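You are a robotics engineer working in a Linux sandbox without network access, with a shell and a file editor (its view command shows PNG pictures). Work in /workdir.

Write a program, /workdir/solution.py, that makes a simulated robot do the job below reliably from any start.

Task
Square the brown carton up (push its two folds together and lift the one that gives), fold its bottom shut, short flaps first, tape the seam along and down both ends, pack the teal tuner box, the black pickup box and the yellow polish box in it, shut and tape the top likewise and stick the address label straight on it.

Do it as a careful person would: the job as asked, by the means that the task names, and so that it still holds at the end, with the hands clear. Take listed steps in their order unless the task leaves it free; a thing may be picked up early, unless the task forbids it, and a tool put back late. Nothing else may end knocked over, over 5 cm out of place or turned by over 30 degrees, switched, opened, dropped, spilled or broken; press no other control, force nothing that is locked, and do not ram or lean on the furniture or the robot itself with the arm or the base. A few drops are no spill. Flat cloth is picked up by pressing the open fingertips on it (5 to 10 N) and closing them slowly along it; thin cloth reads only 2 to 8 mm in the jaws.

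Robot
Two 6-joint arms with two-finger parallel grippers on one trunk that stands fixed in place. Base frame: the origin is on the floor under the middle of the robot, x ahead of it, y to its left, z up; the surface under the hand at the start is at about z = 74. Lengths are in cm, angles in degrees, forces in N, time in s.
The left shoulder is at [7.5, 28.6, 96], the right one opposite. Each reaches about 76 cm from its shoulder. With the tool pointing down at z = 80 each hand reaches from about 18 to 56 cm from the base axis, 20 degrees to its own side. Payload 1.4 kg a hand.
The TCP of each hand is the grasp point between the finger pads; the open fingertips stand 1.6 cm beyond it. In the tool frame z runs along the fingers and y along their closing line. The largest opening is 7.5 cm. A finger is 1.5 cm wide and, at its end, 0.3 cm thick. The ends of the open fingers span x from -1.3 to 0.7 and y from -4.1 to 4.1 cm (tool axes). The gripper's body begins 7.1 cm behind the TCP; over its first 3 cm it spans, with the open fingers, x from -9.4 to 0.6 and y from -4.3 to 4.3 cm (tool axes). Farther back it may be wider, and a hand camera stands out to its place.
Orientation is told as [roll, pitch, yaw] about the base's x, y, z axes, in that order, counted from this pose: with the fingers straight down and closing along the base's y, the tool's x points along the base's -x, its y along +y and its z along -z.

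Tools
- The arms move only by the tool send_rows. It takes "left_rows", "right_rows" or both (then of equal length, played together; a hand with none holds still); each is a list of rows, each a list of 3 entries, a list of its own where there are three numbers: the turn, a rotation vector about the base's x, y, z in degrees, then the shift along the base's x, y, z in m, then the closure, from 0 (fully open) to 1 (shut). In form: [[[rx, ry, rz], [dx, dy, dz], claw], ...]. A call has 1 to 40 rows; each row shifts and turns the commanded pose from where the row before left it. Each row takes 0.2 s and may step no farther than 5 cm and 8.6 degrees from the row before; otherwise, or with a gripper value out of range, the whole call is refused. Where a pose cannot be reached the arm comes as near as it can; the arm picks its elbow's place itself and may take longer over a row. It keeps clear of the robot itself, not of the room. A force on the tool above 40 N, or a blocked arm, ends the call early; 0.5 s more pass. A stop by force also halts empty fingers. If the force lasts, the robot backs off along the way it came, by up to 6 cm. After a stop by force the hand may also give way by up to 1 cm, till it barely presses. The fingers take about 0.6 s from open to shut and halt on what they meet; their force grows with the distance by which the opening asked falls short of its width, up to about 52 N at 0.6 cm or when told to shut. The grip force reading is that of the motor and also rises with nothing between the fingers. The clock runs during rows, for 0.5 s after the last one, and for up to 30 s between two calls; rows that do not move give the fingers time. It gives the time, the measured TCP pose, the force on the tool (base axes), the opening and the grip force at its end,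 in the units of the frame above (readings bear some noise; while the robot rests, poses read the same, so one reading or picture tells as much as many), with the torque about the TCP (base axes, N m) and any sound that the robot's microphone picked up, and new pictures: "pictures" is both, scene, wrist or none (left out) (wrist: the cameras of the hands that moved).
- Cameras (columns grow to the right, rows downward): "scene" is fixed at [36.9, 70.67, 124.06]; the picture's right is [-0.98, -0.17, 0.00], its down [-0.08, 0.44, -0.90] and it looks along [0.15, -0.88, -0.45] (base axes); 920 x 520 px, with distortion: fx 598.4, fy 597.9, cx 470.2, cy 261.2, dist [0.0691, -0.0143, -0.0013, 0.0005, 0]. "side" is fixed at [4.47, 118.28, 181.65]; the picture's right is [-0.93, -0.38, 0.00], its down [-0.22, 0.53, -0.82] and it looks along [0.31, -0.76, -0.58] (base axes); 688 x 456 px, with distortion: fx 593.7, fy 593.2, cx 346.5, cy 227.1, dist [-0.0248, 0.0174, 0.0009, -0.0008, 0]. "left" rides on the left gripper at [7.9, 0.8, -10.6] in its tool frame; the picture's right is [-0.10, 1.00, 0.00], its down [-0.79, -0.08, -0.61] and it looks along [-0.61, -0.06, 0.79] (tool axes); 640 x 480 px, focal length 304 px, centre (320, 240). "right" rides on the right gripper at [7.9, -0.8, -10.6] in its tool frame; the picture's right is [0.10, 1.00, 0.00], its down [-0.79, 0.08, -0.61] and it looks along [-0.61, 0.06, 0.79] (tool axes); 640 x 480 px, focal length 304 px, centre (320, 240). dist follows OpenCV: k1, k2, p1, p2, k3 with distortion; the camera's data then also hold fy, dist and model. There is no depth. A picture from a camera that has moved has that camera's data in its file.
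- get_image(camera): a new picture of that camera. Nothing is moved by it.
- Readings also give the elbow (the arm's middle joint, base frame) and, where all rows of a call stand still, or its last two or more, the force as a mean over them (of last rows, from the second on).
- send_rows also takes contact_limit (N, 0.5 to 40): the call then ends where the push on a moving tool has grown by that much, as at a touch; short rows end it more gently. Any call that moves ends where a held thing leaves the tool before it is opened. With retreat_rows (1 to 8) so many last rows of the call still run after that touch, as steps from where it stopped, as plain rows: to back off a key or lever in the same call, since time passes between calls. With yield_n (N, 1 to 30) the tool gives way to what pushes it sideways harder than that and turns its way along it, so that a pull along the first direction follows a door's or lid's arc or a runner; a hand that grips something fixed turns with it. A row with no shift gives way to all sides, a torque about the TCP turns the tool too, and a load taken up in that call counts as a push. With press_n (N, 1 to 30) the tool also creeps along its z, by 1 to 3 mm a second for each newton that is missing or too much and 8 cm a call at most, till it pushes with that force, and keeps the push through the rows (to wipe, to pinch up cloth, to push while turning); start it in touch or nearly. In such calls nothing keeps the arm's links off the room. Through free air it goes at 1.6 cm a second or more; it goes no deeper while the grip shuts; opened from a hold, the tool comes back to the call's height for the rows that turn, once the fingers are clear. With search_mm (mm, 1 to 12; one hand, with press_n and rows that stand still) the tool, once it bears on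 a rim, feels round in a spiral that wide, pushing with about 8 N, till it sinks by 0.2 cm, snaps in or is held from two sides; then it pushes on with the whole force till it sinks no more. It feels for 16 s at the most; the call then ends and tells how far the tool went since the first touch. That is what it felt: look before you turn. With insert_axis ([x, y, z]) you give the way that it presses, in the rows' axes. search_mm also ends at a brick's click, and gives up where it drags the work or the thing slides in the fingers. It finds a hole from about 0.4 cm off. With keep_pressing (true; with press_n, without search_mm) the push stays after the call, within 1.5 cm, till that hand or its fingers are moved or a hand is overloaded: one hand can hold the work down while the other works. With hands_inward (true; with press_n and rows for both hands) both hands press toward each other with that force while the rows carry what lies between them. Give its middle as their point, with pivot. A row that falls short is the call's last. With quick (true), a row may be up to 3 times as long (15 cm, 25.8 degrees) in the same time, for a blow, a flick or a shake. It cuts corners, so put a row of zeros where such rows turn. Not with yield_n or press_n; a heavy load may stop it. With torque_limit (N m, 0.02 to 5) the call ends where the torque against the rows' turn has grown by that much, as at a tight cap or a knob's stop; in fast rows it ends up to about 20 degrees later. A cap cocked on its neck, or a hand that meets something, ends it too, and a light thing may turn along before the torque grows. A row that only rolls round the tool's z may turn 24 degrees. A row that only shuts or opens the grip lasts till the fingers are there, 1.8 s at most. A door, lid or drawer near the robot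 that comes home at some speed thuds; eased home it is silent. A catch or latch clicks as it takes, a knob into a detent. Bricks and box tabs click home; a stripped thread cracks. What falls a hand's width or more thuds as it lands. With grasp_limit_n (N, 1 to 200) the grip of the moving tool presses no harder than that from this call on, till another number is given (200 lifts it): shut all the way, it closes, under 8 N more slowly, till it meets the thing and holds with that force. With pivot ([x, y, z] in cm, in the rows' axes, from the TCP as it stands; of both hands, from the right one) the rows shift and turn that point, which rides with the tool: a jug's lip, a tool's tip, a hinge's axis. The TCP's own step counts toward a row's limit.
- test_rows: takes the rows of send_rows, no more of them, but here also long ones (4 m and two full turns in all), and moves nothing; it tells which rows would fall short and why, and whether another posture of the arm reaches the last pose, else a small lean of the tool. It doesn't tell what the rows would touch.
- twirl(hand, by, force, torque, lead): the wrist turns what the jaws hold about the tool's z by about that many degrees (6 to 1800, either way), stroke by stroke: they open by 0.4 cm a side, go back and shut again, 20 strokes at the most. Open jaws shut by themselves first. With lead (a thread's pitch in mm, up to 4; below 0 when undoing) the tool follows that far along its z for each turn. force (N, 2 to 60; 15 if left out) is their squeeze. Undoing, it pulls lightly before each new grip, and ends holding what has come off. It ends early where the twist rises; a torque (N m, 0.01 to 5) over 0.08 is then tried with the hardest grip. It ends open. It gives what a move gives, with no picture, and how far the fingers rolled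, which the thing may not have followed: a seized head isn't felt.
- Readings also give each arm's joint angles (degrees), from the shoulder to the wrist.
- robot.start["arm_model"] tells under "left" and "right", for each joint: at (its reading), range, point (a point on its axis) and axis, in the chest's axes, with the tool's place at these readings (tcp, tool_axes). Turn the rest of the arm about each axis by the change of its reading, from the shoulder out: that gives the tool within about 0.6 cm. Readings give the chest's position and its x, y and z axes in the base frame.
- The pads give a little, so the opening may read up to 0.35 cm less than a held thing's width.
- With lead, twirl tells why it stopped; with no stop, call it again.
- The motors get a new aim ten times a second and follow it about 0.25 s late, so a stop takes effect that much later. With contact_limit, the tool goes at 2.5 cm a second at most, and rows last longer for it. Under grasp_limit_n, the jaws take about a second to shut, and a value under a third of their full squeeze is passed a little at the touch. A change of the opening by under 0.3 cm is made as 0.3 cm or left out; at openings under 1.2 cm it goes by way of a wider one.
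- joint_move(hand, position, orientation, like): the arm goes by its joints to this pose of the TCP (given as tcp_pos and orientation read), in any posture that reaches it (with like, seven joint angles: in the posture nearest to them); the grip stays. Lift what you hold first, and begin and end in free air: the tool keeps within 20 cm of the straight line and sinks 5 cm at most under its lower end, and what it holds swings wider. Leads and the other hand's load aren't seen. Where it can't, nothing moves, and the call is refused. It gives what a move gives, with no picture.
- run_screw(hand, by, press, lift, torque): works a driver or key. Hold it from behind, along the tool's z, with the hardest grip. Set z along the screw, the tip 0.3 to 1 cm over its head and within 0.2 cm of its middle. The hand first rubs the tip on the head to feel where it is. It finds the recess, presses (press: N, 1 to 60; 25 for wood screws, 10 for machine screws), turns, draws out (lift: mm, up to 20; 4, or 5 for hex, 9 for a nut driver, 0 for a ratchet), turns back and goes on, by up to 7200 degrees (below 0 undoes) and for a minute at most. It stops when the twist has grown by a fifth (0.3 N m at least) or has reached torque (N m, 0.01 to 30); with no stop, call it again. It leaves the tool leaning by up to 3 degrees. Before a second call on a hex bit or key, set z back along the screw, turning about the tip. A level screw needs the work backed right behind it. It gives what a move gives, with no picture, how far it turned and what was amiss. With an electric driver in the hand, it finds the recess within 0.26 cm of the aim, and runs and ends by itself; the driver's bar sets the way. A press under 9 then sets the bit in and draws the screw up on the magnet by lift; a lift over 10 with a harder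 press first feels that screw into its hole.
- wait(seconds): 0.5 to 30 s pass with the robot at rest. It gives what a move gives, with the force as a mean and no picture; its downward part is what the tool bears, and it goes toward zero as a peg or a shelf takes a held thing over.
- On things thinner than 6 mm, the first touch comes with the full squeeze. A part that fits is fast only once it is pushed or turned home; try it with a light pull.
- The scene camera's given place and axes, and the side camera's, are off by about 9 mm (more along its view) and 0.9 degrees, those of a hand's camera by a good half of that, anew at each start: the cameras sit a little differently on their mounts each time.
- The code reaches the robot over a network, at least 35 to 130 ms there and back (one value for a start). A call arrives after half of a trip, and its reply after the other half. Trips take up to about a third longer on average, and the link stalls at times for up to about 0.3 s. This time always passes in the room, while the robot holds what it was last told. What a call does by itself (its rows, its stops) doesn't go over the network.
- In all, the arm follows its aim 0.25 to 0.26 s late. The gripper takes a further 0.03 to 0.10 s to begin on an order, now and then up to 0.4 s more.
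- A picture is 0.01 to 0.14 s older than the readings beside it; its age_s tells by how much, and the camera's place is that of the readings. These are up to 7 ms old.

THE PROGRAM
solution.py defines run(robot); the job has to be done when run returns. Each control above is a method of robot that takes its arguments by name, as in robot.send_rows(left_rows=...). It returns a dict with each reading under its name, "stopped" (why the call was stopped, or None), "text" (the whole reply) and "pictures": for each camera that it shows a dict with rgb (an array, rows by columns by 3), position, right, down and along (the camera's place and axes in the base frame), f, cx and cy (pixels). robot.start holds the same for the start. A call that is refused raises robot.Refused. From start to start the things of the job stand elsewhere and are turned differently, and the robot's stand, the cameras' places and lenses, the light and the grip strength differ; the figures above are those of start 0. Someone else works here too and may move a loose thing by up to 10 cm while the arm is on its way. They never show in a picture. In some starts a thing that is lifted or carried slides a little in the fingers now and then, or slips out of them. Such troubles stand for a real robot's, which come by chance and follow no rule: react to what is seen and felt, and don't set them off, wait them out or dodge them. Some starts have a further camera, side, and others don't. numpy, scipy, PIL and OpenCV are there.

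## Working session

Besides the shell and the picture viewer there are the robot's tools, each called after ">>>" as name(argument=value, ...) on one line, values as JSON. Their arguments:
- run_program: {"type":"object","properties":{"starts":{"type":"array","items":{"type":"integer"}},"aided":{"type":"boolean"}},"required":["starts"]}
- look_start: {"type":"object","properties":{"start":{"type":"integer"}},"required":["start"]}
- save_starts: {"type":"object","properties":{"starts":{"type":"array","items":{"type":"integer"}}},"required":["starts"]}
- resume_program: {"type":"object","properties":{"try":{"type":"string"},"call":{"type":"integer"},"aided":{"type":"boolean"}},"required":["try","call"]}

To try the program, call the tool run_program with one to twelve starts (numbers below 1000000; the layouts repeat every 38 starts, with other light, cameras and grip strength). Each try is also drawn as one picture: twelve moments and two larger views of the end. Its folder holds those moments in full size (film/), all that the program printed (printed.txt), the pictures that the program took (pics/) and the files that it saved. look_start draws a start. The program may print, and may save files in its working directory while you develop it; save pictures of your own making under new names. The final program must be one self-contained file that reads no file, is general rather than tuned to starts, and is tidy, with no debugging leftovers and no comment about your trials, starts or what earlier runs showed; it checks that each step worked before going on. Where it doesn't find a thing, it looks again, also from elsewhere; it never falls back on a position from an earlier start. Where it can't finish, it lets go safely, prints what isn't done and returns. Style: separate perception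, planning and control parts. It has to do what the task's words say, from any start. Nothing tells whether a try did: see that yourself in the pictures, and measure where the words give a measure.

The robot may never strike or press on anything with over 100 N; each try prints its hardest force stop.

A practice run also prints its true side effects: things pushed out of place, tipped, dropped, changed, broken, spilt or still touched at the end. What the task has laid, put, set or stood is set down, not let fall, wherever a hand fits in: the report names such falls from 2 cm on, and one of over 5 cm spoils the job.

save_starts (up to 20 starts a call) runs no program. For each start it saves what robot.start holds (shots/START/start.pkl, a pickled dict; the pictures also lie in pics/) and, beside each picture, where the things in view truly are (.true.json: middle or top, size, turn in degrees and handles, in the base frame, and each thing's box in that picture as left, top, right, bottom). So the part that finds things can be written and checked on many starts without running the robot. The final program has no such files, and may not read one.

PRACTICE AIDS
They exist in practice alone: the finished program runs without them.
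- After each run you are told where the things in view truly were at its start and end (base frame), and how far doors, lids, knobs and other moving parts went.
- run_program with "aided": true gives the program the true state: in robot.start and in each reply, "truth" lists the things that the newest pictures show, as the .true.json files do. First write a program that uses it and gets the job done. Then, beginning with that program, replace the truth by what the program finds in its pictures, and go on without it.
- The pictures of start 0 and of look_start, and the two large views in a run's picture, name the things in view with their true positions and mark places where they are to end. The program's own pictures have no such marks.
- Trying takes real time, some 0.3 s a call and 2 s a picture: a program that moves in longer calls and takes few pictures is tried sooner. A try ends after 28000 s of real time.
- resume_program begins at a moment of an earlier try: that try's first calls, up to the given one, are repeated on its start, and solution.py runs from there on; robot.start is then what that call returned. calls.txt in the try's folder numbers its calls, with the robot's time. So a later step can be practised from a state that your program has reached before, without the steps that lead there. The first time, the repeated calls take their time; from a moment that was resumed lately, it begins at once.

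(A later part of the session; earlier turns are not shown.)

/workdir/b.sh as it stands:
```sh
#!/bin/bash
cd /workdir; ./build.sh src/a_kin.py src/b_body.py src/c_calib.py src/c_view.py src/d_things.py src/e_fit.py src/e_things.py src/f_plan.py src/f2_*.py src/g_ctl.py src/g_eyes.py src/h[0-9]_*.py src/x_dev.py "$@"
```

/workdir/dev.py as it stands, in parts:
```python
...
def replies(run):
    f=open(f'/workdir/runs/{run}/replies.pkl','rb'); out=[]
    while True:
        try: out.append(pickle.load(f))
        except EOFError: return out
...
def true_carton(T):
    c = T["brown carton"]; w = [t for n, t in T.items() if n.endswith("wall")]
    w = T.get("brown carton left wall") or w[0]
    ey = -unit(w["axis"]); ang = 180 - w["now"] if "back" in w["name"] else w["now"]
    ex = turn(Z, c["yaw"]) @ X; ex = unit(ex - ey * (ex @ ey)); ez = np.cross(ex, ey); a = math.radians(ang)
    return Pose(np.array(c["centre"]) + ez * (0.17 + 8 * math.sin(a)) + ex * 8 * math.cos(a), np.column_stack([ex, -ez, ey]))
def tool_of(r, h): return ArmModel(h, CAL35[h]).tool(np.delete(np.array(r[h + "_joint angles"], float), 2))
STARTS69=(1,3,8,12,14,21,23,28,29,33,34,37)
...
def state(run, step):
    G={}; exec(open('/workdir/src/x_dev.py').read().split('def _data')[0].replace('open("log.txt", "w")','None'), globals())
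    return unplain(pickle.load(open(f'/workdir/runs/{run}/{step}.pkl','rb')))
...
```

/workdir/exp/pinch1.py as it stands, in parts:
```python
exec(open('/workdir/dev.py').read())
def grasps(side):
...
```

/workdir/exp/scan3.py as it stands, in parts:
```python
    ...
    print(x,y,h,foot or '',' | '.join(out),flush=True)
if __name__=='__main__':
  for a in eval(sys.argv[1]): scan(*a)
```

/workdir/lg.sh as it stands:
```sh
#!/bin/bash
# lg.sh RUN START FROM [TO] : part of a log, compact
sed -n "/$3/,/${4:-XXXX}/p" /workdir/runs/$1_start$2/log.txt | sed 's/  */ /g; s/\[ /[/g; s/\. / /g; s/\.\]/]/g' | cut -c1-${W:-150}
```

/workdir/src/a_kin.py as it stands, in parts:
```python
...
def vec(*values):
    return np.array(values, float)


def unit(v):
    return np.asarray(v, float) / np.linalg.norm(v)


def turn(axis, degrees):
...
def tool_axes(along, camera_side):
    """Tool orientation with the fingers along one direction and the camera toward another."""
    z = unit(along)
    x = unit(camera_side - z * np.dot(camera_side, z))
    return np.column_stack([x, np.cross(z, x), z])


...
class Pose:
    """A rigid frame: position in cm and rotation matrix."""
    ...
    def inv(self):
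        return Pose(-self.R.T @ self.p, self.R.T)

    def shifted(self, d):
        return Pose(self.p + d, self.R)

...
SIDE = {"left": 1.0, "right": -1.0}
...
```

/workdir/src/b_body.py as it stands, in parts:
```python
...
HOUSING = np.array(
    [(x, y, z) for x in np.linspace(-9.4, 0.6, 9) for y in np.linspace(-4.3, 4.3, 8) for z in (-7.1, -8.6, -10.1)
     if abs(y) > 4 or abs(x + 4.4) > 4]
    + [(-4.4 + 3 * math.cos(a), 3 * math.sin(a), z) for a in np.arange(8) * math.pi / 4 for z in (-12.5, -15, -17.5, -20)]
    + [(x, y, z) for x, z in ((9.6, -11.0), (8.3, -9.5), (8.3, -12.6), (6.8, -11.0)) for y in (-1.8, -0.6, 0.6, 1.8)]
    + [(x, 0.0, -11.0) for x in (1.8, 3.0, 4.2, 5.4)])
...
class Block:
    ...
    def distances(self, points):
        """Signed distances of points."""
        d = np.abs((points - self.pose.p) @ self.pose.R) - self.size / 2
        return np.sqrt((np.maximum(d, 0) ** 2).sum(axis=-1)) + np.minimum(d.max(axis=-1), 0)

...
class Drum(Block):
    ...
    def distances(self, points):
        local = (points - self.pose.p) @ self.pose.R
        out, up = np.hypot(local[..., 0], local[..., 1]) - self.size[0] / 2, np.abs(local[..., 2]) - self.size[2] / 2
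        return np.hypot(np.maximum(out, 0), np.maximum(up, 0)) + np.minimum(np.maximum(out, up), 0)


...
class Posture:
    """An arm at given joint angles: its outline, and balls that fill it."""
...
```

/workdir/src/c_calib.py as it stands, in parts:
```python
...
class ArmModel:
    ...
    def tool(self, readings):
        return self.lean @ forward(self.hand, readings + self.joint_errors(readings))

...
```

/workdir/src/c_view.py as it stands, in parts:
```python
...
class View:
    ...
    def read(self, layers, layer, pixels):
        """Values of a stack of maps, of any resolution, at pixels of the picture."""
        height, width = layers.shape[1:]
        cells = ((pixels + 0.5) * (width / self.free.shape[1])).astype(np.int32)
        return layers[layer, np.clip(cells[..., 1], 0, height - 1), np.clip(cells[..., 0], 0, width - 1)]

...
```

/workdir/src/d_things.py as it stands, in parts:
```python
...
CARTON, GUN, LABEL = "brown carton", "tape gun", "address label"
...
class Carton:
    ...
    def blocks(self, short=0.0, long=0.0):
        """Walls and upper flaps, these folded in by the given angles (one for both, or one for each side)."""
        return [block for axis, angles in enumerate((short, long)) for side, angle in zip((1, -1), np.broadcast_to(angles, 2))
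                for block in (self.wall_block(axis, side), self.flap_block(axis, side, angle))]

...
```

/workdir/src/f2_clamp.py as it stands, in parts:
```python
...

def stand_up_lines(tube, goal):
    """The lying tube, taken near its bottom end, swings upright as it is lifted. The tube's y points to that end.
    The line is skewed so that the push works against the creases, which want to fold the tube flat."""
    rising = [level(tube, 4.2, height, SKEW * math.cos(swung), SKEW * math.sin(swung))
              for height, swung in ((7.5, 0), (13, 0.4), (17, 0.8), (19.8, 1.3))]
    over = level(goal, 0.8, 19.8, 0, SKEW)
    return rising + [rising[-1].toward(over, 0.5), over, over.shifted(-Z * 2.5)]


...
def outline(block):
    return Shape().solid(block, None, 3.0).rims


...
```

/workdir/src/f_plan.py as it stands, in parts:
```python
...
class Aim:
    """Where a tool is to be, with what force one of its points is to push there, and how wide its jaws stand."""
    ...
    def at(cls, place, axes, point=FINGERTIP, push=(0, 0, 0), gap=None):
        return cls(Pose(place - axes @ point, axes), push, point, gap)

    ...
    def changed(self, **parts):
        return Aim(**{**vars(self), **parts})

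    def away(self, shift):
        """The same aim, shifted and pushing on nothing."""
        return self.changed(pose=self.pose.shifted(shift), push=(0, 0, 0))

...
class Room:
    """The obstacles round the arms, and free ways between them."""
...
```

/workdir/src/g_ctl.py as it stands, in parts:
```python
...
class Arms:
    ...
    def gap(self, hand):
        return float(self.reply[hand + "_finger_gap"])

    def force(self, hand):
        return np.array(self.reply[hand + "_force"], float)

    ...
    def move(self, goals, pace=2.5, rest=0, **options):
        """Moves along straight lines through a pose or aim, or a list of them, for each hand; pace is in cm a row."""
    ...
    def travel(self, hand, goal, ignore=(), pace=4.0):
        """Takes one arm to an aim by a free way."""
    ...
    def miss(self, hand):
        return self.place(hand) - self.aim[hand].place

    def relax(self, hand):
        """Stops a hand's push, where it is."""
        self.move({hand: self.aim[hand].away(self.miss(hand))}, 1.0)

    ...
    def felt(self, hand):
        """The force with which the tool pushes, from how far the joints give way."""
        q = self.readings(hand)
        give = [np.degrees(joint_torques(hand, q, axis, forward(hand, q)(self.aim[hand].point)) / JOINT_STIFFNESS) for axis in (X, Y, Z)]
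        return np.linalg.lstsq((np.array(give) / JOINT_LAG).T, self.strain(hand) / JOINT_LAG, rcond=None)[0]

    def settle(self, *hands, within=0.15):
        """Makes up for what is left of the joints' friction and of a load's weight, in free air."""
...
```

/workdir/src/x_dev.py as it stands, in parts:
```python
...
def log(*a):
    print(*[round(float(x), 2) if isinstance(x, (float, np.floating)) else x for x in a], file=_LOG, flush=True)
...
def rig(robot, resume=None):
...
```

```bash
cd /workdir; W=150 ./lg.sh 072 14 "^#180" | grep -v "agree \[" | head -60
```

```text
#180 t378 l [29.6 -7.7 108.2] F8 g2.2 w 89.5 
 stroke miss [1.1 0 -0.1]
#181 t381 l [29.4 -7.5 112.1] F10 g2.2 w 89.5 
 stroke miss [1 0.2 -0 ]
#182 t386 l [34 -4.3 113.9] F4 g2.17 w 89.5 
 stroke miss [-0.8 0.1 -0.4]
#183 t390 r [43.8 -0.8 92 ] F18 g0.0 w 89.5 
#184 t395 l [46.9 5.1 113.1] F3 g2.17 w 89.5 
#185 t400 l [59.7 14.5 109.9] F6 g2.17 w 89.5 
 stroke miss [0.5 -0.3 -0.3]
#186 t406 l [62.3 16.6 102.6] F8 g2.17 w 89.5 
 stroke miss [-0.6 0.3 0.3]
#187 t411 l [61.9 16.3 105.5] F7 g2.17 w 92.3 
 stroke miss [1 -0.3 -0.1]
#188 t412 r [43.3 -0.2 94.8] F3 g0.0 w 91.9 
#189 t418 l [30 22.3 80.7] F4 g2.17 w 91.9 
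#190 t419 l [30 22.4 80.7] F7 g2.17 w 91.9 
#191 t422 l [29.9 22.6 74.9] F6 g2.17 w 91.9 
#192 t423 l [30.1 22.5 74.8] F2 g5.97 w 91.9 
#193 t424 l [30.1 22.6 80.9] F4 g5.97 w 91.9 
 note tape gun [32.5 28.5] 53 err [-0.1 -0.1] 1.0
 note tape gun [32.2 28.3] 53 err [-0.3 -0.2] 0.5
#195 t427 l [28.1 11.2 104.5] F4 g5.97 w 91.8 
#197 t429 r [33.9 -9.4 104.5] F3 g0.0 w 91.8 
 SEEN [39.4 2.5 87.2] 37.9 shear 0 agree 0.12 views 2 cpu 0.29
 TRUE [39.5 2.5 87.1] 38.0 up 180 wall 91.8 B [89, 89, 53, 53] T [0, 0, 0, 3]
== turn_over from call 198 cpu 55
 facing [6 6 6] [4 -7 6]
 carry [39.4 2.5] 38 -> [41 2] 38 goal [41 2] 38 cpu 0.66
#199 t437 l [36.7 19.3 101.7] F4 g0.0 w 91.8 
#200 t442 l [49.5 12.8 82.5] F5 g0.0 w 91.8 
#201 t450 r [26.6 -4.1 83.8] F3 g0.0 w 91.8 
#202 t451 l [48.2 11.9 82.4] F5 g0.0 r [27.9 -3.1 83.8] F4 g0.0 w 91.8 
#203 t453 l [47.5 11.3 82.6] F8 g0.0 r [29 -2.9 83.7] F7 g0.0 w 91.8 
#204 t455 l [49.6 8.5 86.7] F3 g0.0 r [31 -5.6 87.8] F6 g0.0 w 89.9 
#205 t456 l [50.2 7.7 88.8] F7 g0.0 r [31.6 -6.4 90.1] F6 g0.0 w 89.9 
#206 t460 l [45.6 15.1 87.1] F8 g0.0 r [27.2 0.9 88.4] F5 g0.0 w 89.9 
#207 t462 l [50.1 9.3 85.2] F5 g0.0 r [31.4 -4.5 86.5] F8 g0.0 w 89.9 
#208 t464 l [51.5 7.3 83.1] F4 g0.0 r [32.8 -6.5 84.3] F6 g0.0 w 89.9 
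#209 t466 l [53.4 9.3 82.7] F3 g0.0 r [30.4 -8 84 ] F4 g0.0 w 89.8 
#210 t469 l [34.9 14.4 96.8] F3 g0.0 w 89.8 
#212 t474 r [30.6 -5.7 97.3] F2 g0.0 w 89.8 
 SEEN [38.1 2 79.3] 38.6 shear 15 agree -0.02 views 2 cpu 0.55
 TRUE [40.7 1.2 82.8] 35.0 up 33 wall 89.8 B [88, 88, 57, 52] T [0, 0, 0, 3]
#214 t477 l [25.9 7.5 102.5] F2 g0.0 w 89.8 
#216 t481 r [26.7 -2.1 103.1] F5 g0.0 w 89.8 
 SEEN [24.7 -9.7 79.3] 68.5 shear 8 agree -0.06 views 4 cpu 3.12
 TRUE [40.7 1.2 82.8] 35.0 up 33 wall 89.8 B [88, 88, 58, 52] T [0, 0, 0, 3]
!! TROUBLE the carton is not as it should be ['turn_over:2260', 'turn_over:1981', 'standing:1849', 'inspect:1831']
 TRUE [40.7 1.2 82.8] 35.0 up 33 wall 89.8 B [88, 88, 58, 52] T [0, 0, 0, 3]
```

View /workdir/runs/072_start14/film.png

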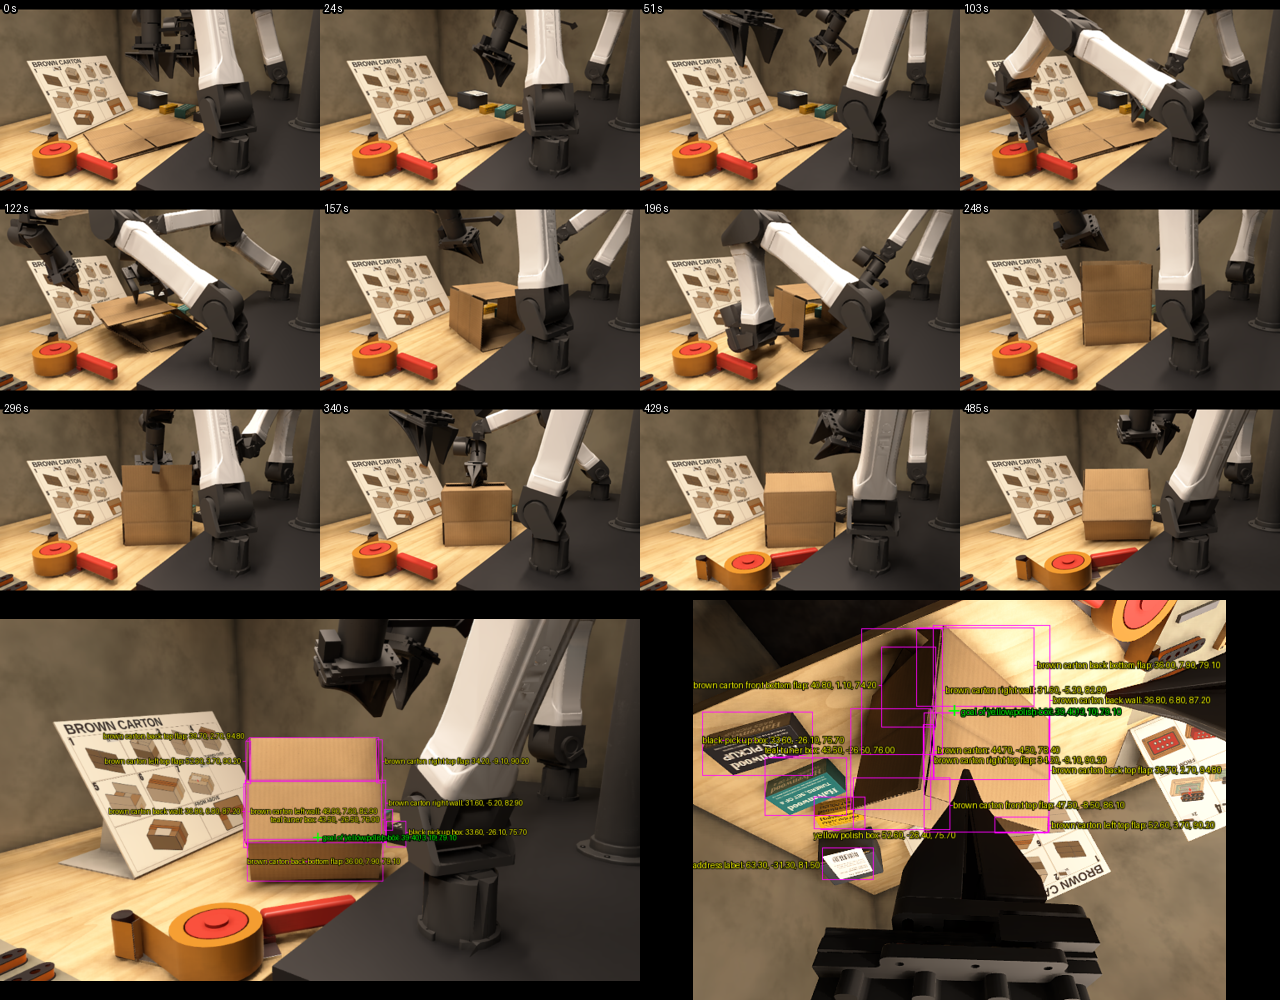

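```bash
cd /workdir; python3 - <<'EOF'
exec(open('/workdir/dev.py').read())
room=Room(); import re
seen=set()
for run in sorted(glob.glob('runs/*/replies.pkl')):
    try: R=replies(run.split('/')[1])
    except Exception as e: continue
    for x in R:
        try: n,r=x[0],x[1]
        except Exception: continue
        for l in r.get('text','').split('\n'):
            if "robot's body" in l:
                h=l.split()[0]; q=np.delete(np.array(r[h+'_joint angles'],float),2); p=Posture(h,q,r[h+'_finger_gap'])
                d=room.blocks['robot'][0].distances(p.outline[:,:3])-p.outline[:,3]; k=d.argmin()
                print(run.split('/')[1],n,h,q.round(),'gap',round(d.min(),1),'at',p.outline[k].round(1),'tool',p.tool.inv()(p.outline[k,:3]).round(1), 'cam',p.tool(7.9,0,-10.6).round(1))
EOF
cat > exp/e42.py <<'EOF'
def run(robot):
    spy, job = rig(robot, "072_start6/square_up"); arms = job.arms; F = job.eyes.places[CARTON]
    ax = F.R @ turn(X, 20) @ tool_axes(-Z, -Y)
    hold = Aim.at(F(-3, 0, 0.85), ax, vec(0.7, 0, 1.6), gap=0.0)
    arms.travel("left", hold.away(Z * 5)); arms.move({"left": hold.changed(push=-Z * 22)}, 1.0)
    base = F.R @ tool_axes(-Z, -Y)
    def aim(fx, fy, dx=0.0, up=0.0, force=0.0):
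        f = vec(fx, fy, math.sqrt(1 - fx * fx - fy * fy)); a = np.cross(f, Z)
        R = base @ (turn(a, math.degrees(math.acos(f[2]))) if np.linalg.norm(a) > 1e-6 else np.eye(3))
        corner = vec(0.7 if fx > 0 else -1.3 if fx < 0 else -0.3, 0.3 * np.sign(fy), 1.6)
        return Aim.at(F(20, dx, 1.15 + up), R, corner, -Z * force, 0.0)
    arms.travel("right", aim(0, 0, 0, 5))
    for fx, fy in ((0, 0), (0.15, 0), (0.5, 0), (0.5, .15), (0.5, .3), (0.5, .45), (0.5, .6), (0.5, -.3), (0.5, -.45), (0.25, .15), (0.25, .3), (0.25, .5), (0, .15), (0, .4), (-.15, 0), (-.4, 0), (-.4, .4), (0.7, 0), (0.7, 0.4)):
        arms.move({"right": aim(fx, fy, 0, 2)}, 2.0); arms.move({"right": aim(fx, fy, 0, 0.5)}, 1.0); arms.settle("right")
        arms.move({"right": [aim(fx, fy), aim(fx, fy, force=6)]}, 0.5); out = []
        for dx in (0, 2.8, -2.8, 0):
            if dx or out: arms.move({"right": aim(fx, fy, dx, 0, 6)}, 0.8)
            out.append((F.R.T @ arms.miss("right"), F.R.T @ arms.felt("right"), F.R.T @ arms.force("right")))
        log("FRIC", fx, fy, "miss", *[o[0] for o in out[:3]], "felt", *[o[1] for o in out[:3]], "read", *[o[2] for o in out[1:3]])
        arms.relax("right"); arms.move({"right": arms.aim["right"].away(Z * 1.5)})
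    spy.state()
EOF
./b.sh exp/e42.py
```

```text
072_start21 57 left [ 14.  13. 150.  -6.  66.  27.] gap 0.3 at [16.8 20.5 85.1  0. ] tool [  9.6   1.8 -11. ] cam [18.7 19.1 86. ]
072_start21 58 left [ 14.  13. 150.  -6.  66.  27.] gap 0.2 at [16.7 20.6 85.1  0. ] tool [  9.6   1.8 -11. ] cam [18.6 19.2 86. ]
072_start21 71 left [ 14.  13. 150.  -6.  66.  27.] gap 0.3 at [16.8 20.3 85.1  0. ] tool [  9.6   1.8 -11. ] cam [18.6 18.9 86. ]
072_start21 72 left [ 14.  13. 150.  -6.  66.  27.] gap 0.3 at [16.8 20.3 85.1  0. ] tool [  9.6   1.8 -11. ] cam [18.6 18.9 86. ]
```

>>> resume_program(try="runs/072_start6", call=52, aided=true)

```text
start 6: the program ran to its end; ended at 309 s after 186 calls; force stops 7, the hardest at 51 N; side effects: none; picture: runs/073_start6/film.png
truly, at the start (base frame, cm): brown carton middle [45.8, 9.6, 74.2], turned -83.0 degrees; teal tuner box middle [44.3, -23.6, 76.0], turned -79.0 degrees; brown carton inside top [41.3, 9.0, 82.3], turned -83.0 degrees; black pickup box middle [35.3, -26.2, 75.7], turned 91.0 degrees; yellow polish box middle [56.2, -25.9, 75.7], turned 113.0 degrees; address label middle [69.1, -29.3, 81.5], turned -78.0 degrees; brown carton front bottom flap middle [36.7, 8.5, 74.2], turned to 0.0 degrees (shut 90.0, open 0.0); brown carton left bottom flap middle [36.7, 11.5, 74.8], turned to 0.0 degrees (shut 90.0, open 0.0); brown carton back bottom flap middle [38.5, -7.4, 75.1], turned to 0.0 degrees (shut 90.0, open 0.0); brown carton right bottom flap middle [39.3, -10.3, 74.5], turned to -0.0 degrees (shut 90.0, open 0.0); brown carton left wall middle [45.4, 12.5, 74.8], turned to 2.0 degrees (shut 90.0, open 0.0); brown carton back wall middle [47.6, -6.3, 75.1], turned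 to 178.0 degrees (shut 90.0, open 0.0); brown carton left top flap middle [54.1, 13.5, 74.8], turned to 0.0 degrees (shut 90.0, open 0.0); brown carton front top flap middle [54.8, 10.6, 74.2], turned to 0.0 degrees (shut 90.0, open 0.0); brown carton back top flap middle [56.7, -5.3, 75.1], turned to 0.0 degrees (shut 90.0, open 0.0); red tape gun middle [49.6, 30.9, 76.9], turned 2.0 degrees
truly, at the end (base frame, cm): brown carton middle [49.7, 9.6, 74.2], turned -95.0 degrees; teal tuner box middle [44.0, -24.2, 76.0], turned -77.0 degrees; brown carton inside top [45.3, 10.0, 82.3], turned -95.0 degrees; black pickup box middle [35.3, -26.2, 75.7], turned 91.0 degrees; yellow polish box middle [56.2, -25.9, 75.7], turned 113.0 degrees; address label middle [69.1, -29.3, 81.5], turned -78.0 degrees; brown carton left wall middle [50.0, 12.6, 74.8], turned to 2.0 degrees (shut 90.0, open 0.0); brown carton back wall middle [48.3, -6.4, 75.1], turned to 178.0 degrees (shut 90.0, open 0.0); brown carton left bottom flap middle [41.3, 13.3, 74.8], turned to 0.0 degrees (shut 90.0, open 0.0); brown carton front bottom flap middle [40.6, 10.4, 74.2], turned to 0.2 degrees (shut 90.0, open 0.0); brown carton back bottom flap middle [39.2, -5.5, 75.1], turned to 0.0 degrees (shut 90.0, open 0.0); brown carton back top flap middle [57.4, -7.2, 75.1], turned to 0.0 degrees (shut 90.0, open 0.0); brown carton left top flap middle [58.7, 11.8, 74.8], turned to 0.0 degrees (shut 90.0, open 0.0); brown carton front top flap middle [58.8, 8.7, 74.2], turned to 0.1 degrees (shut 90.0, open 0.0); red tape gun middle [49.6, 30.9, 76.9], turned 2.0 degrees; label feeder middle [71.6, -28.8, 77.7], turned -78.0 degrees
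truly, parts that move: brown carton front bottom flap turns from 90 (shut) to 0 (open) degrees: 0 at the start, 0 to 0.2 on the way, 0.2 at the end; brown carton left bottom flap turns from 90 (shut) to 0 (open) degrees: 0 at the start, 0 to 0 on the way, 0 at the end; brown carton back bottom flap turns from 90 (shut) to 0 (open) degrees: 0 at the start, 0 to 0 on the way, 0 at the end; brown carton right bottom flap turns from 90 (shut) to 0 (open) degrees: -0 at the start, -0 to 0.1 on the way, 0.1 at the end; brown carton left wall turns from 90 (shut) to 0 (open) degrees: 2 at the start, 2 to 2 on the way, 2 at the end; brown carton back wall turns from 90 (shut) to 0 (open) degrees: 178 at the start, 178 to 178 on the way, 178 at the end; brown carton left top flap turns from 90 (shut) to 0 (open) degrees: 0 at the start, 0 to 0 on the way, 0 at the end; brown carton front top flap turns from 90 (shut) to 0 (open) degrees: 0 at the start, 0 to 0.1 on the way, 0.1 at the end
```

```bash
cd /workdir; grep FRIC runs/073_start6/log.txt | sed 's/  */ /g; s/\[ /[/g; s/\. / /g; s/\.\]/]/g; s/FRIC//' | sed 's/ read.*//'; grep -i "stop\|force\|reach" runs/073_start6/log.txt | cut -c1-150 | head -5
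```

```text
 0 0 miss [-0 0 0.1] [0.2 -1.9 0.1] [-0.1 3.1 0.2] felt [0 -0.1 -6 ] [-0.5 3.3 -11.4] [-0 -6.8 -8.8]
 0.15 0 miss [0 -0.2 0 ] [0.3 -2.7 0 ] [-0.1 2.3 0.1] felt [-0.2 0.3 -9 ] [-0.5 6.1 -5.3] [0.1 -5 -6 ]
 0.5 0 miss [0.1 -0 -0 ] [0.4 -2.6 -0.2] [0 0.8 0.2] felt [-0.2 0.4 -7.4] [-1.6 11.7 -25.9] [0.2 -3.4 -3.1]
 0.5 0.15 miss [0.1 -0 -0.1] [0.3 -2.7 -0.2] [-0.2 1 0.1] felt [-0.1 0.2 -7.2] [1.1 11.3 -23.3] [-0.1 -5 -0.6]
 0.5 0.3 miss [0 -0.1 -0.1] [0.4 -2.7 -0.1] [-0.5 1.2 0.1] felt [0.3 0.6 -8.1] [2.7 10.8 -19 ] [-0.2 -5.3 -1.8]
 0.5 0.45 miss [0 -0.1 -0.1] [0.5 -2.6 -0.2] [-0.6 1.2 -0 ] felt [0 0.1 -6.3] [3.3 10.6 -15.4] [-0 -5 -3.9]
 0.5 0.6 miss [0 0 0] [0 0 0] [-0.3 0.1 -0.1] felt [0.3 0.2 -0.6] [0.2 0.1 -0.5] [2.6 0.8 -9.1]
 0.5 -0.3 miss [0.1 -0.3 -0.1] [-0 -3 -0.2] [0.5 0.7 0.1] felt [-1.4 1.8 -9.4] [-7.9 13 -26 ] [-0.3 -2.4 -5 ]
 0.5 -0.45 miss [0.1 -0 -0.1] [-0.1 -2.6 -0.2] [0.5 1.1 0 ] felt [-2 1.4 -9.5] [-11.4 12.9 -24.2] [0.4 -4 -4.4]
 0.25 0.15 miss [0.1 -0.1 -0 ] [0.2 -2.6 0.1] [-0.1 2 0.1] felt [-0.1 0.3 -6.6] [0.3 6 -13.7] [-0.1 -5.3 -2.3]
 0.25 0.3 miss [-0.1 0.1 -0 ] [0.1 -2.4 0 ] [-0.3 2 0.1] felt [0.7 -0.2 -8.6] [0.2 5.8 -8 ] [0.2 -4.9 -6.3]
 0.25 0.5 miss [-0.3 0.1 0 ] [-0.1 -1.7 0.1] [-0.5 2 0 ] felt [1.8 0.1 -8.9] [1.2 4.7 -8.1] [0.4 -5.5 -5.1]
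 0 0.15 miss [0 -0.1 0 ] [0.3 -2.7 0.1] [-0.1 2.3 0 ] felt [0.5 -0.6 -12.3] [1.8 -0.1 -26.8] [0.4 -5.3 -11.8]
 0 0.4 miss [0.2 -0.5 0 ] [0.6 -3.2 -0.1] [-0 2 0.1] felt [5.9 -3.4 -23.9] [6 -1.9 -20.6] [3.4 -5.5 -17.5]
 -0.15 0 miss [0.2 0 -0 ] [0.2 -2.7 0 ] [-0.1 2.5 0 ] felt [-0.1 1.7 0.8] [0 -4.6 -27.4] [-0.1 -6.3 -12.3]
 -0.4 0 miss [0.5 -3 -1.2] [0 0 0] [0.4 -0.6 -0.8] felt [-0.9 -1.7 -19.9] [0.3 1.3 2.4] [-0.9 3.4 -2.7]
 -0.4 0.4 miss [0 0 0] [0 0 0] [0 0 0] felt [4.6 -5 -19 ] [3.5 -4.7 -16.8] [2.1 -1.9 -7.6]
 0.7 0 miss [0.1 -0.2 -0.2] [0 -0.7 -0.3] [-0 -0.1 -0.1] felt [0 -0.5 -4.8] [-0.6 7.6 -15 ] [0.3 -0.8 -5 ]
 0.7 0.4 miss [-0.2 -0.2 -0.3] [0 -0.4 -0.3] [-0.2 -0 -0.3] felt [0.2 -0.6 -4.7] [-0.1 0.2 -4.3] [-0.1 -1.7 -4.3]
#109 t145 r [ 48.3 -10.4  77.5] F5 g0.0 w 2.0  right hand out of reach, approached as far as the arm can: row 2 (row 2: the arm would meet the other a
#110 t145 r [ 48.3 -10.4  77.5] F4 g0.0 w 2.0  right hand out of reach, approached as far as the arm can: row 1 (row 1: the arm would meet the other a
#111 t146 r [ 48.3 -10.4  77.5] F4 g0.0 w 2.0  right hand out of reach, approached as far as the arm can: row 1 (row 1: the arm would meet the other a
#112 t147 r [ 48.3 -10.4  77.5] F3 g0.0 w 2.0  right hand out of reach, approached as far as the arm can: row 1 (row 1: the arm would meet the other a
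#114 t150 r [ 47.1 -10.7  75.7] F8 g0.0 w 2.0  right hand out of reach, approached as far as the arm can: row 3 (row 3: the arm would meet the other a
```

```bash
cd /workdir; cat > exp/clampsee.py <<'EOF'
exec(open('/workdir/dev.py').read())
np.set_printoptions(precision=1)
def see(run,step,ns):
    S=state(run,step); M=S['arms']['models']
    for n,r,T in replies(run):
        if n in ns:
            ws=sorted((t for k,t in T.items() if k.endswith('wall')),key=lambda t:-t['n']); w=ws[0]; ang=180-w['now'] if 'back' in w['name'] else w['now']
            K=true_carton({'brown carton':T['brown carton'],'brown carton left wall':dict(w,now=ang,name='left')}).shifted(S['offset'])
            P={h:K.inv()@M[h].tool(np.delete(np.array(r[h+'_joint angles'],float),2)) for h in SIDE}
            print(n,T['brown carton']['n'],K.p,'tilt',round(math.degrees(math.asin(-K.R[2,2]))),'roll',round(math.degrees(math.asin(K.R[2,0]))),'wall',round(ang),*[P[h](0.7,0,1.6) for h in SIDE],r.get('heard'))
if __name__=='__main__':
    for a in sys.argv[1:]:
        run,lo,hi=a.split(':'); see(run,'stand_up',range(int(lo),int(hi)+1))
EOF
python3 exp/clampsee.py 072_start6:77:80 072_start3:114:117 072_start14:88:91 072_start14:99:104 072_start2:101:104
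```

```text
77 77 [46.8  1.  82.3] tilt 0 roll 0 wall 84 [-11.8   1.8  -4.2] [12.1  0.2 -4.1] None
78 78 [46.7  0.9 82.5] tilt 1 roll 0 wall 94 [-10.9   1.7  -4.2] [11.2  0.2 -4.5] None
79 79 [45.5 -1.3 82.4] tilt 0 roll 0 wall 88 [-12.3  -8.8  -3.8] [ 8.4 -9.8 -3.4] None
80 80 [45.5 -1.7 82.3] tilt 0 roll 0 wall 86 [-16.6  -7.7  -2.9] [11.4 -9.1 -2.4] None
114 114 [48.8 -6.4 82.4] tilt 0 roll 0 wall 87 [-12.2   1.8  -4.2] [11.9  0.2 -4.4] None
115 115 [48.7 -6.1 82.5] tilt 1 roll 0 wall 90 [-11.    1.8  -4.3] [11.3  0.3 -4.4] None
116 116 [48.5 -3.4 86.4] tilt 6 roll 0 wall 111 [-8.1 -3.4 -4.3] [12.7 -5.3 -4.8] None
117 117 [48.3 -6.3 82.4] tilt 0 roll 0 wall 87 [-14.1  -7.9  -4.9] [13.8 -9.1 -2.8] None
88 88 [37.8 -3.9 82.4] tilt 0 roll 0 wall 86 [-11.8   1.9  -4.2] [12.2  0.1 -4. ] None
89 89 [37.7 -3.9 82.5] tilt 1 roll 0 wall 96 [-10.9   1.9  -4.3] [11.3  0.  -4.1] None
90 90 [37.8 -1.3 86.6] tilt 9 roll 0 wall 111 [-8.4 -3.4 -4.3] [12.4 -5.5 -4.7] None
91 91 [36.6 -4.4 82.3] tilt 0 roll 0 wall 86 [-14.6  -7.7  -4.6] [13.3 -9.1 -2. ] None
99 99 [36.6 -4.4 82.3] tilt 0 roll 0 wall 86 [-12.    1.4  -4.2] [12.   0.1 -3.9] None
100 100 [36.6 -4.1 82.5] tilt 1 roll 0 wall 93 [-11.    1.4  -4.3] [11.3 -0.  -3.9] None
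101 101 [35.8 -3.8 89. ] tilt 44 roll 0 wall 97 [-10.9   1.5  -4.3] [11.3  0.2 -3.9] None
102 102 [36.5  0.7 90.1] tilt 71 roll 2 wall 97 [-10.7   1.2  -4.1] [11.5  0.3 -3.6] None
103 103 [40.7  3.  88.2] tilt 77 roll 0 wall 94 [-10.9   1.2  -4. ] [11.4 -0.1 -3.5] None
104 104 [39.5  4.4 87.1] tilt 90 roll 0 wall 91 [-13.8  -0.8  -4.7] [14.2 -3.7 -4. ] None
101 101 [47.9  1.1 81.9] tilt 0 roll 0 wall 71 [-12.1   1.4  -4.3] [12.  -0.5 -3.9] None
102 102 [48.   0.8 81.8] tilt 0 roll 0 wall 68 [-11.1   0.1  -4.1] [11.3 -0.2 -3.9] None
103 103 [43.7  3.1 81.9] tilt 0 roll 0 wall 70 [ -7.2 -10.2  -0.7] [ 13.1 -10.5  -3.6] None
104 104 [43.8  3.1 81.9] tilt 0 roll 0 wall 70 [-11.   -8.4   0.3] [16.6 -9.7 -3.7] None
```

```bash
cd /workdir; cat > exp/clampsee.py <<'EOF'
exec(open('/workdir/dev.py').read())
np.set_printoptions(precision=1)
def full_carton(T):
    """frame in the middle: x to the right wall, y to the back wall, z to the bottom flaps; from the freshest wall"""
    ws=sorted((t for k,t in T.items() if k.endswith('wall')),key=lambda t:-t['n']); w=ws[0]; ang=180-w['now'] if 'back' in w['name'] else w['now']
    a=math.radians(ang); u=vec(math.cos(a),math.sin(a))*16.33
    loc={'back':u,'left':vec(-11.17,0)+u/2,'right':vec(11.17,0)+u/2}[w['name'].split()[2]]
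    ez=unit(w['axis']); d=np.array(w['centre'])-T['brown carton']['centre']; d=unit(d-ez*(d@ez))
    ex=turn(ez,-math.degrees(math.atan2(loc[1],loc[0])))@d; R=np.column_stack([ex,np.cross(ez,ex),ez])
    return Pose(np.array(T['brown carton']['centre'])+R@vec(*u/2,0),R),ang
def see(run,step,ns):
    S=state(run,step); M=S['arms']['models']
    for n,r,T in replies(run):
        if n in ns:
            K,ang=full_carton(T); K=K.shifted(S['offset']); a=math.radians(ang)
            P={h:K.inv()@M[h].tool(np.delete(np.array(r[h+'_joint angles'],float),2)) for h in SIDE}
            def onwall(h,pts):
                p=P[h](pts); s=p[...,1]/math.sin(a); out=(p[...,0]-s*math.cos(a))*-SIDE[h]*math.sin(a)-11.34*math.sin(a); return np.stack([out,s,p[...,2]],-1)
            near=lambda h:(lambda q:q[np.argmin(q[:,0]+100*((abs(q[:,1])>8.3)|(abs(q[:,2])>13)))])(onwall(h,HOUSING))
            print(n,K.p,'tilt',round(math.degrees(math.asin(K.R[2,2]))),'roll',round(math.degrees(math.asin(K.R[2,0]))),'wall',round(ang),*[onwall(h,vec(0.7,0,1.6)) for h in SIDE],'housing',*[near(h)[0].round(1) for h in SIDE],r.get('heard') or '')
if __name__=='__main__':
    for a in sys.argv[1:]:
        run,lo,hi=a.split(':'); see(run,'stand_up',range(int(lo),int(hi)+1))
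EOF
python3 exp/clampsee.py 072_start6:78:79 072_start3:115:116 072_start14:89:90 072_start14:100:103 072_start2:101:103
```

```text
78 [46.7  0.9 82.4] tilt 1 roll 0 wall 94 [-0.3 -1.8  4.2] [-0.2 -0.2  4.5] housing 2.4 4.9 
79 [45.5 -1.3 82.4] tilt 0 roll 0 wall 88 [1.3 8.9 3.8] [-3.3  9.8  3.4] housing 4.4 1.6 
115 [48.7 -6.1 82.5] tilt 1 roll 0 wall 90 [-0.3 -1.8  4.3] [-0.1 -0.2  4.4] housing 4.1 3.6 
116 [47.8 -5.9 86.9] tilt 6 roll -19 wall 111 [-0.1 -0.8  4.3] [-0.2  8.3  4.8] housing 4.6 3.3 
89 [37.8 -3.7 82.5] tilt 1 roll 1 wall 96 [-0.4 -1.7  4.3] [ 0.1 -0.2  4.1] housing 3.6 4.5 
90 [37.  -3.4 87. ] tilt 9 roll -17 wall 111 [-0.2 -0.3  4.3] [-0.   8.2  4.7] housing 4.6 2.7 
100 [36.6 -4.  82.4] tilt 1 roll 1 wall 93 [-0.4 -1.2  4.3] [ 0.  -0.1  3.9] housing 5.8 4.0 
101 [35.8 -3.7 89. ] tilt 44 roll 0 wall 97 [-0.4 -1.4  4.3] [ 0.1 -0.3  3.9] housing 5.9 2.8 
102 [36.4  0.6 90.1] tilt 71 roll 2 wall 97 [-0.4 -1.4  4.1] [ 0.1 -0.1  3.6] housing 6.3 2.3 
103 [40.7  3.  88.2] tilt 77 roll 0 wall 94 [-0.4 -1.2  4. ] [0.1 0.1 3.5] housing 5.6 2.2 
101 [48.   1.  81.9] tilt 0 roll 0 wall 71 [ 0.3 -1.6  4.3] [0.4 0.7 3.9] housing 6.2 2.8 
102 [48.1  0.7 81.8] tilt 0 roll 0 wall 68 [-0.1 -0.   4.1] [-0.2  0.2  3.9] housing 6.5 1.8 
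103 [43.8  3.1 81.9] tilt 0 roll 0 wall 70 [-0.4 10.8  0.7] [-1.9 11.1  3.6] housing 5.8 -0.8 
```

```bash
cd /workdir; cat > exp/e42.py <<'EOF'
def run(robot):
    spy, job = rig(robot, "072_start6/square_up"); arms = job.arms; F = job.eyes.places[CARTON]
    ax = F.R @ turn(Y, 25) @ turn(X, 15) @ tool_axes(-Z, -Y)
    hold = Aim.at(F(25, 0, 1.15), ax, vec(0.7, 0, 1.6), gap=0.0)
    arms.travel("right", hold.away(Z * 5)); arms.move({"right": hold.changed(push=-Z * 24)}, 1.0)
    base = F.R @ tool_axes(-Z, -Y)
    def aim(x, fx, fy, dx=0.0, up=0.0, force=0.0):
        f = vec(fx, fy, math.sqrt(1 - fx * fx - fy * fy)); a = np.cross(f, Z)
        R = base @ (turn(a, math.degrees(math.acos(f[2]))) if np.linalg.norm(a) > 1e-6 else np.eye(3))
        corner = vec(0.7 if fx > 0 else -1.3 if fx < 0 else -0.3, 0.3 * np.sign(fy), 1.6)
        return Aim.at(F(x + dx, 0, (1.15 if x > 5 else 0.85) + up), R, corner, -Z * force, 0.0)
    arms.travel("left", aim(-3, 0, 0, 0, 5))
    for x in (-3, 9):
      for fx, fy in ((0.45, 0), (0.45, -.15), (0.45, -.3), (0.45, -.45), (0.45, -.6), (0.4, -.7), (0.2, -.3), (0, -.5), (-.25, -.3)):
        arms.move({"left": aim(x, fx, fy, 0, 2)}, 2.0); arms.move({"left": aim(x, fx, fy, 0, 0.5)}, 1.0); arms.settle("left")
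        arms.move({"left": [aim(x, fx, fy), aim(x, fx, fy, force=8)]}, 0.5); out = []
        for dx in (0, 2.5, -2.5):
            if dx: arms.move({"left": aim(x, fx, fy, dx, 0, 8)}, 0.8)
            out.append((F.R.T @ arms.miss("left"), F.R.T @ arms.felt("left")))
        log("FRIC", x, fx, fy, "miss", *[o[0] for o in out], "felt", *[o[1] for o in out])
        arms.relax("left"); arms.move({"left": arms.aim["left"].away(Z * 1.5)})
EOF
./b.sh exp/e42.py
```

```text
(no output)
```

>>> resume_program(try="runs/072_start6", call=52)

```text
start 6: the program ran to its end; ended at 293 s after 176 calls; force stops 5, the hardest at 47 N; side effects: post carton back is still touched; picture: runs/074_start6/film.png
truly, at the start (base frame, cm): brown carton middle [45.8, 9.6, 74.2], turned -83.0 degrees; teal tuner box middle [44.3, -23.6, 76.0], turned -79.0 degrees; brown carton inside top [41.3, 9.0, 82.3], turned -83.0 degrees; black pickup box middle [35.3, -26.2, 75.7], turned 91.0 degrees; yellow polish box middle [56.2, -25.9, 75.7], turned 113.0 degrees; address label middle [69.1, -29.3, 81.5], turned -78.0 degrees; brown carton front bottom flap middle [36.7, 8.5, 74.2], turned to 0.0 degrees (shut 90.0, open 0.0); brown carton left bottom flap middle [36.7, 11.5, 74.8], turned to 0.0 degrees (shut 90.0, open 0.0); brown carton back bottom flap middle [38.5, -7.4, 75.1], turned to 0.0 degrees (shut 90.0, open 0.0); brown carton right bottom flap middle [39.3, -10.3, 74.5], turned to -0.0 degrees (shut 90.0, open 0.0); brown carton left wall middle [45.4, 12.5, 74.8], turned to 2.0 degrees (shut 90.0, open 0.0); brown carton back wall middle [47.6, -6.3, 75.1], turned to 178.0 degrees (shut 90.0, open 0.0); brown carton left top flap middle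 [54.1, 13.5, 74.8], turned to 0.0 degrees (shut 90.0, open 0.0); brown carton front top flap middle [54.8, 10.6, 74.2], turned to 0.0 degrees (shut 90.0, open 0.0); brown carton back top flap middle [56.7, -5.3, 75.1], turned to 0.0 degrees (shut 90.0, open 0.0); red tape gun middle [49.6, 30.9, 76.9], turned 2.0 degrees
truly, at the end (base frame, cm): brown carton middle [45.8, 12.1, 74.2], turned -81.0 degrees; teal tuner box middle [44.3, -23.6, 76.0], turned -79.0 degrees; brown carton inside top [41.4, 11.4, 82.3], turned -81.0 degrees; black pickup box middle [35.3, -26.2, 75.7], turned 91.0 degrees; yellow polish box middle [56.2, -25.9, 75.7], turned 113.0 degrees; address label middle [69.1, -29.3, 81.5], turned -78.0 degrees; brown carton back wall middle [48.2, -3.7, 75.1], turned to 178.0 degrees (shut 90.0, open 0.0); brown carton back bottom flap middle [39.2, -5.1, 75.1], turned to 0.0 degrees (shut 90.0, open 0.0); brown carton front bottom flap middle [36.8, 10.7, 74.2], turned to 0.2 degrees (shut 90.0, open 0.0); brown carton right wall middle [48.7, -6.7, 74.4], turned to 2.0 degrees (shut 90.0, open 0.0); brown carton left wall middle [45.4, 15.1, 74.8], turned to 2.0 degrees (shut 90.0, open 0.0); brown carton left bottom flap middle [36.7, 13.7, 74.8], turned to 0.0 degrees (shut 90.0, open 0.0); brown carton right bottom flap middle [40.0, -8.0, 74.4], turned to 0.1 degrees (shut 90.0, open 0.0); brown carton back top flap middle [57.3, -2.3, 75.1], turned to 0.0 degrees (shut 90.0, open 0.0); brown carton front top flap middle [54.9, 13.5, 74.2], turned to 0.1 degrees (shut 90.0, open 0.0); brown carton left top flap middle [54.0, 16.4, 74.8], turned to 0.0 degrees (shut 90.0, open 0.0)
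truly, parts that move: brown carton front bottom flap turns from 90 (shut) to 0 (open) degrees: 0 at the start, 0 to 0.2 on the way, 0.2 at the end; brown carton left bottom flap turns from 90 (shut) to 0 (open) degrees: 0 at the start, 0 to 0 on the way, 0 at the end; brown carton back bottom flap turns from 90 (shut) to 0 (open) degrees: 0 at the start, 0 to 0 on the way, 0 at the end; brown carton right bottom flap turns from 90 (shut) to 0 (open) degrees: -0 at the start, -0 to 0.1 on the way, 0.1 at the end; brown carton left wall turns from 90 (shut) to 0 (open) degrees: 2 at the start, 2 to 2 on the way, 2 at the end; brown carton back wall turns from 90 (shut) to 0 (open) degrees: 178 at the start, 178 to 178 on the way, 178 at the end; brown carton left top flap turns from 90 (shut) to 0 (open) degrees: 0 at the start, 0 to 0 on the way, 0 at the end; brown carton front top flap turns from 90 (shut) to 0 (open) degrees: 0 at the start, 0 to 0.1 on the way, 0.1 at the end
```

```bash
cd /workdir; grep FRIC runs/074_start6/log.txt | sed 's/  */ /g; s/\[ /[/g; s/\. / /g; s/\.\]/]/g; s/FRIC//' | sed 's/ read.*//'; grep -i "stop\|force\|reach" runs/074_start6/log.txt | cut -c1-150 | head -5
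```

```text
 -3 0.45 0 miss [-0.1 -0 0.3] [-2.2 -0.2 0.3] [2.2 0 0.3] felt [1.1 4 -21.3] [4.6 3.6 -19.7] [-4.3 1.8 -13.1]
 -3 0.45 -0.15 miss [-0.3 0 0.2] [-2.4 -0.1 0.3] [2 0.1 0.3] felt [0.2 1.6 -14.1] [4.8 0.3 -10.7] [-4 2.7 -16.4]
 -3 0.45 -0.3 miss [-0 -0.3 0.2] [-2.1 -0.4 0.3] [2.2 -0.2 0.2] felt [-1.1 2.4 -13.9] [5.2 0.1 -6.4] [-6.2 5 -20.4]
 -3 0.45 -0.45 miss [-0.1 0.3 0.3] [-1.8 -0.1 0.3] [2.2 -0 0.1] felt [-1.2 0.4 -12.4] [7 -1.7 -3 ] [-8.5 5 -21 ]
 -3 0.45 -0.6 miss [0.1 0 0.2] [-0.7 -0.4 0.3] [0.8 0.4 0.2] felt [-2.6 1.2 -12.5] [1.9 1.3 -8.9] [-5.9 1.8 -15.6]
 -3 0.4 -0.7 miss [0 0 0.2] [-0.6 1 0.1] [0.5 0.7 0.2] felt [-3.9 1 -13.6] [4 -2 -8.6] [-6 -0.2 -14.7]
 -3 0.2 -0.3 miss [0.2 0.1 0.2] [-1.9 -0 0.3] [2.3 -0 0.2] felt [-1.4 -0 -13.4] [4.9 -0.3 -5.9] [-6.3 0.9 -19.6]
 -3 0 -0.5 miss [0 0 0] [-1.6 1.2 -0.2] [2.3 1.2 -0.2] felt [-0.7 -0.2 -1.6] [0.8 -4.4 -14.2] [-7.8 -3.1 -15.2]
 -3 -0.25 -0.3 miss [0.4 2.1 -0.5] [-1.9 1.8 -0.5] [2.4 2.1 -0.4] felt [-1.5 -5.2 -18.7] [2.2 -6.7 -17.7] [-4.3 -2.4 -14.9]
 9 0.45 0 miss [-0.1 0 -0.1] [-2.2 -0.2 -0.1] [1.9 0.1 0 ] felt [0.3 0.6 -11.3] [4.4 2.2 -15.3] [-4 -0.1 -8.9]
 9 0.45 -0.15 miss [-0 -0.2 -0 ] [-1.6 -0.5 -0 ] [1.9 -0.1 0 ] felt [-0 0.2 -7.6] [3.4 0.3 -5.5] [-4 0.5 -8.6]
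 9 0.45 -0.3 miss [0.1 -0.1 -0.1] [-1.6 -0.4 -0 ] [1.9 0.1 -0.1] felt [-0.4 0.4 -8.6] [5 -0.5 -1.9] [-4.6 1.3 -12.9]
 9 0.45 -0.45 miss [-1 -0.9 -0.2] [-3.2 -1.4 -0.1] [0.7 -0.6 -0.1] felt [-4.5 2.9 -19.8] [-1.1 -0.4 -13.8] [-3 2.6 -12.2]
 9 0.45 -0.6 miss [-4 -2.7 -0.2] [-5.9 -3.5 -0.2] [-2.5 -2.4 -0.2] felt [2.1 1.2 -9.2] [3.6 1.8 -10.3] [-0 3.5 -11.6]
 9 0.4 -0.7 miss [-4.3 -1.9 -0.9] [0 0 0] [-2.4 -1.3 -0.6] felt [-3 1.5 -18.5] [-2.1 1.2 -2.8] [-1.2 -1.5 -9.4]
 9 0.2 -0.3 miss [-1.3 -1.9 -0.1] [-3.5 -2.3 -0.2] [0.8 -1.6 -0.1] felt [-3.1 0.7 -21.1] [2.8 -1.2 -1.1] [-3.9 2.8 -17.4]
 9 0 -0.5 miss [0 0 0] [-5.9 -3.3 -0.9] [-1.5 -2.9 -0.9] felt [-6.4 -1 -19.2] [-5.5 -5 -26 ] [-5.8 -1.4 -13.9]
 9 -0.25 -0.3 miss [-3.5 -2.6 -1.1] [-5.9 -2.8 -1.1] [-1.3 -2.5 -1 ] felt [-4.6 -10.1 -37.1] [-0.2 -8.7 -22.4] [-4.6 -4.9 -21.6]
#128 t165 l [46.6 12.4 75.4] F14 g0.0 w None stopped in row 4 (left hand): the force on the tool passed its limit at 42 N (the readings are from after
#136 t174 l [46.9 12.5 75.1] F10 g0.0 w None stopped in row 1 (left hand): the force on the tool passed its limit at 44 N (the readings are from after
#195 t249 l [45.8  5.2 75.9] F6 g0.0 w None stopped in row 3 (left hand): the force on the tool passed its limit at 44 N (the readings are from after 
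#214 t272 l [43.8  4.  75.2] F15 g0.0 w None stopped in row 3 (left hand): the force on the tool passed its limit at 47 N (the readings are from after
#223 t284 l [43.4  3.8 75.1] F16 g0.0 w None stopped in row 1 (left hand): the force on the tool passed its limit at 43 N (the readings are from after
```

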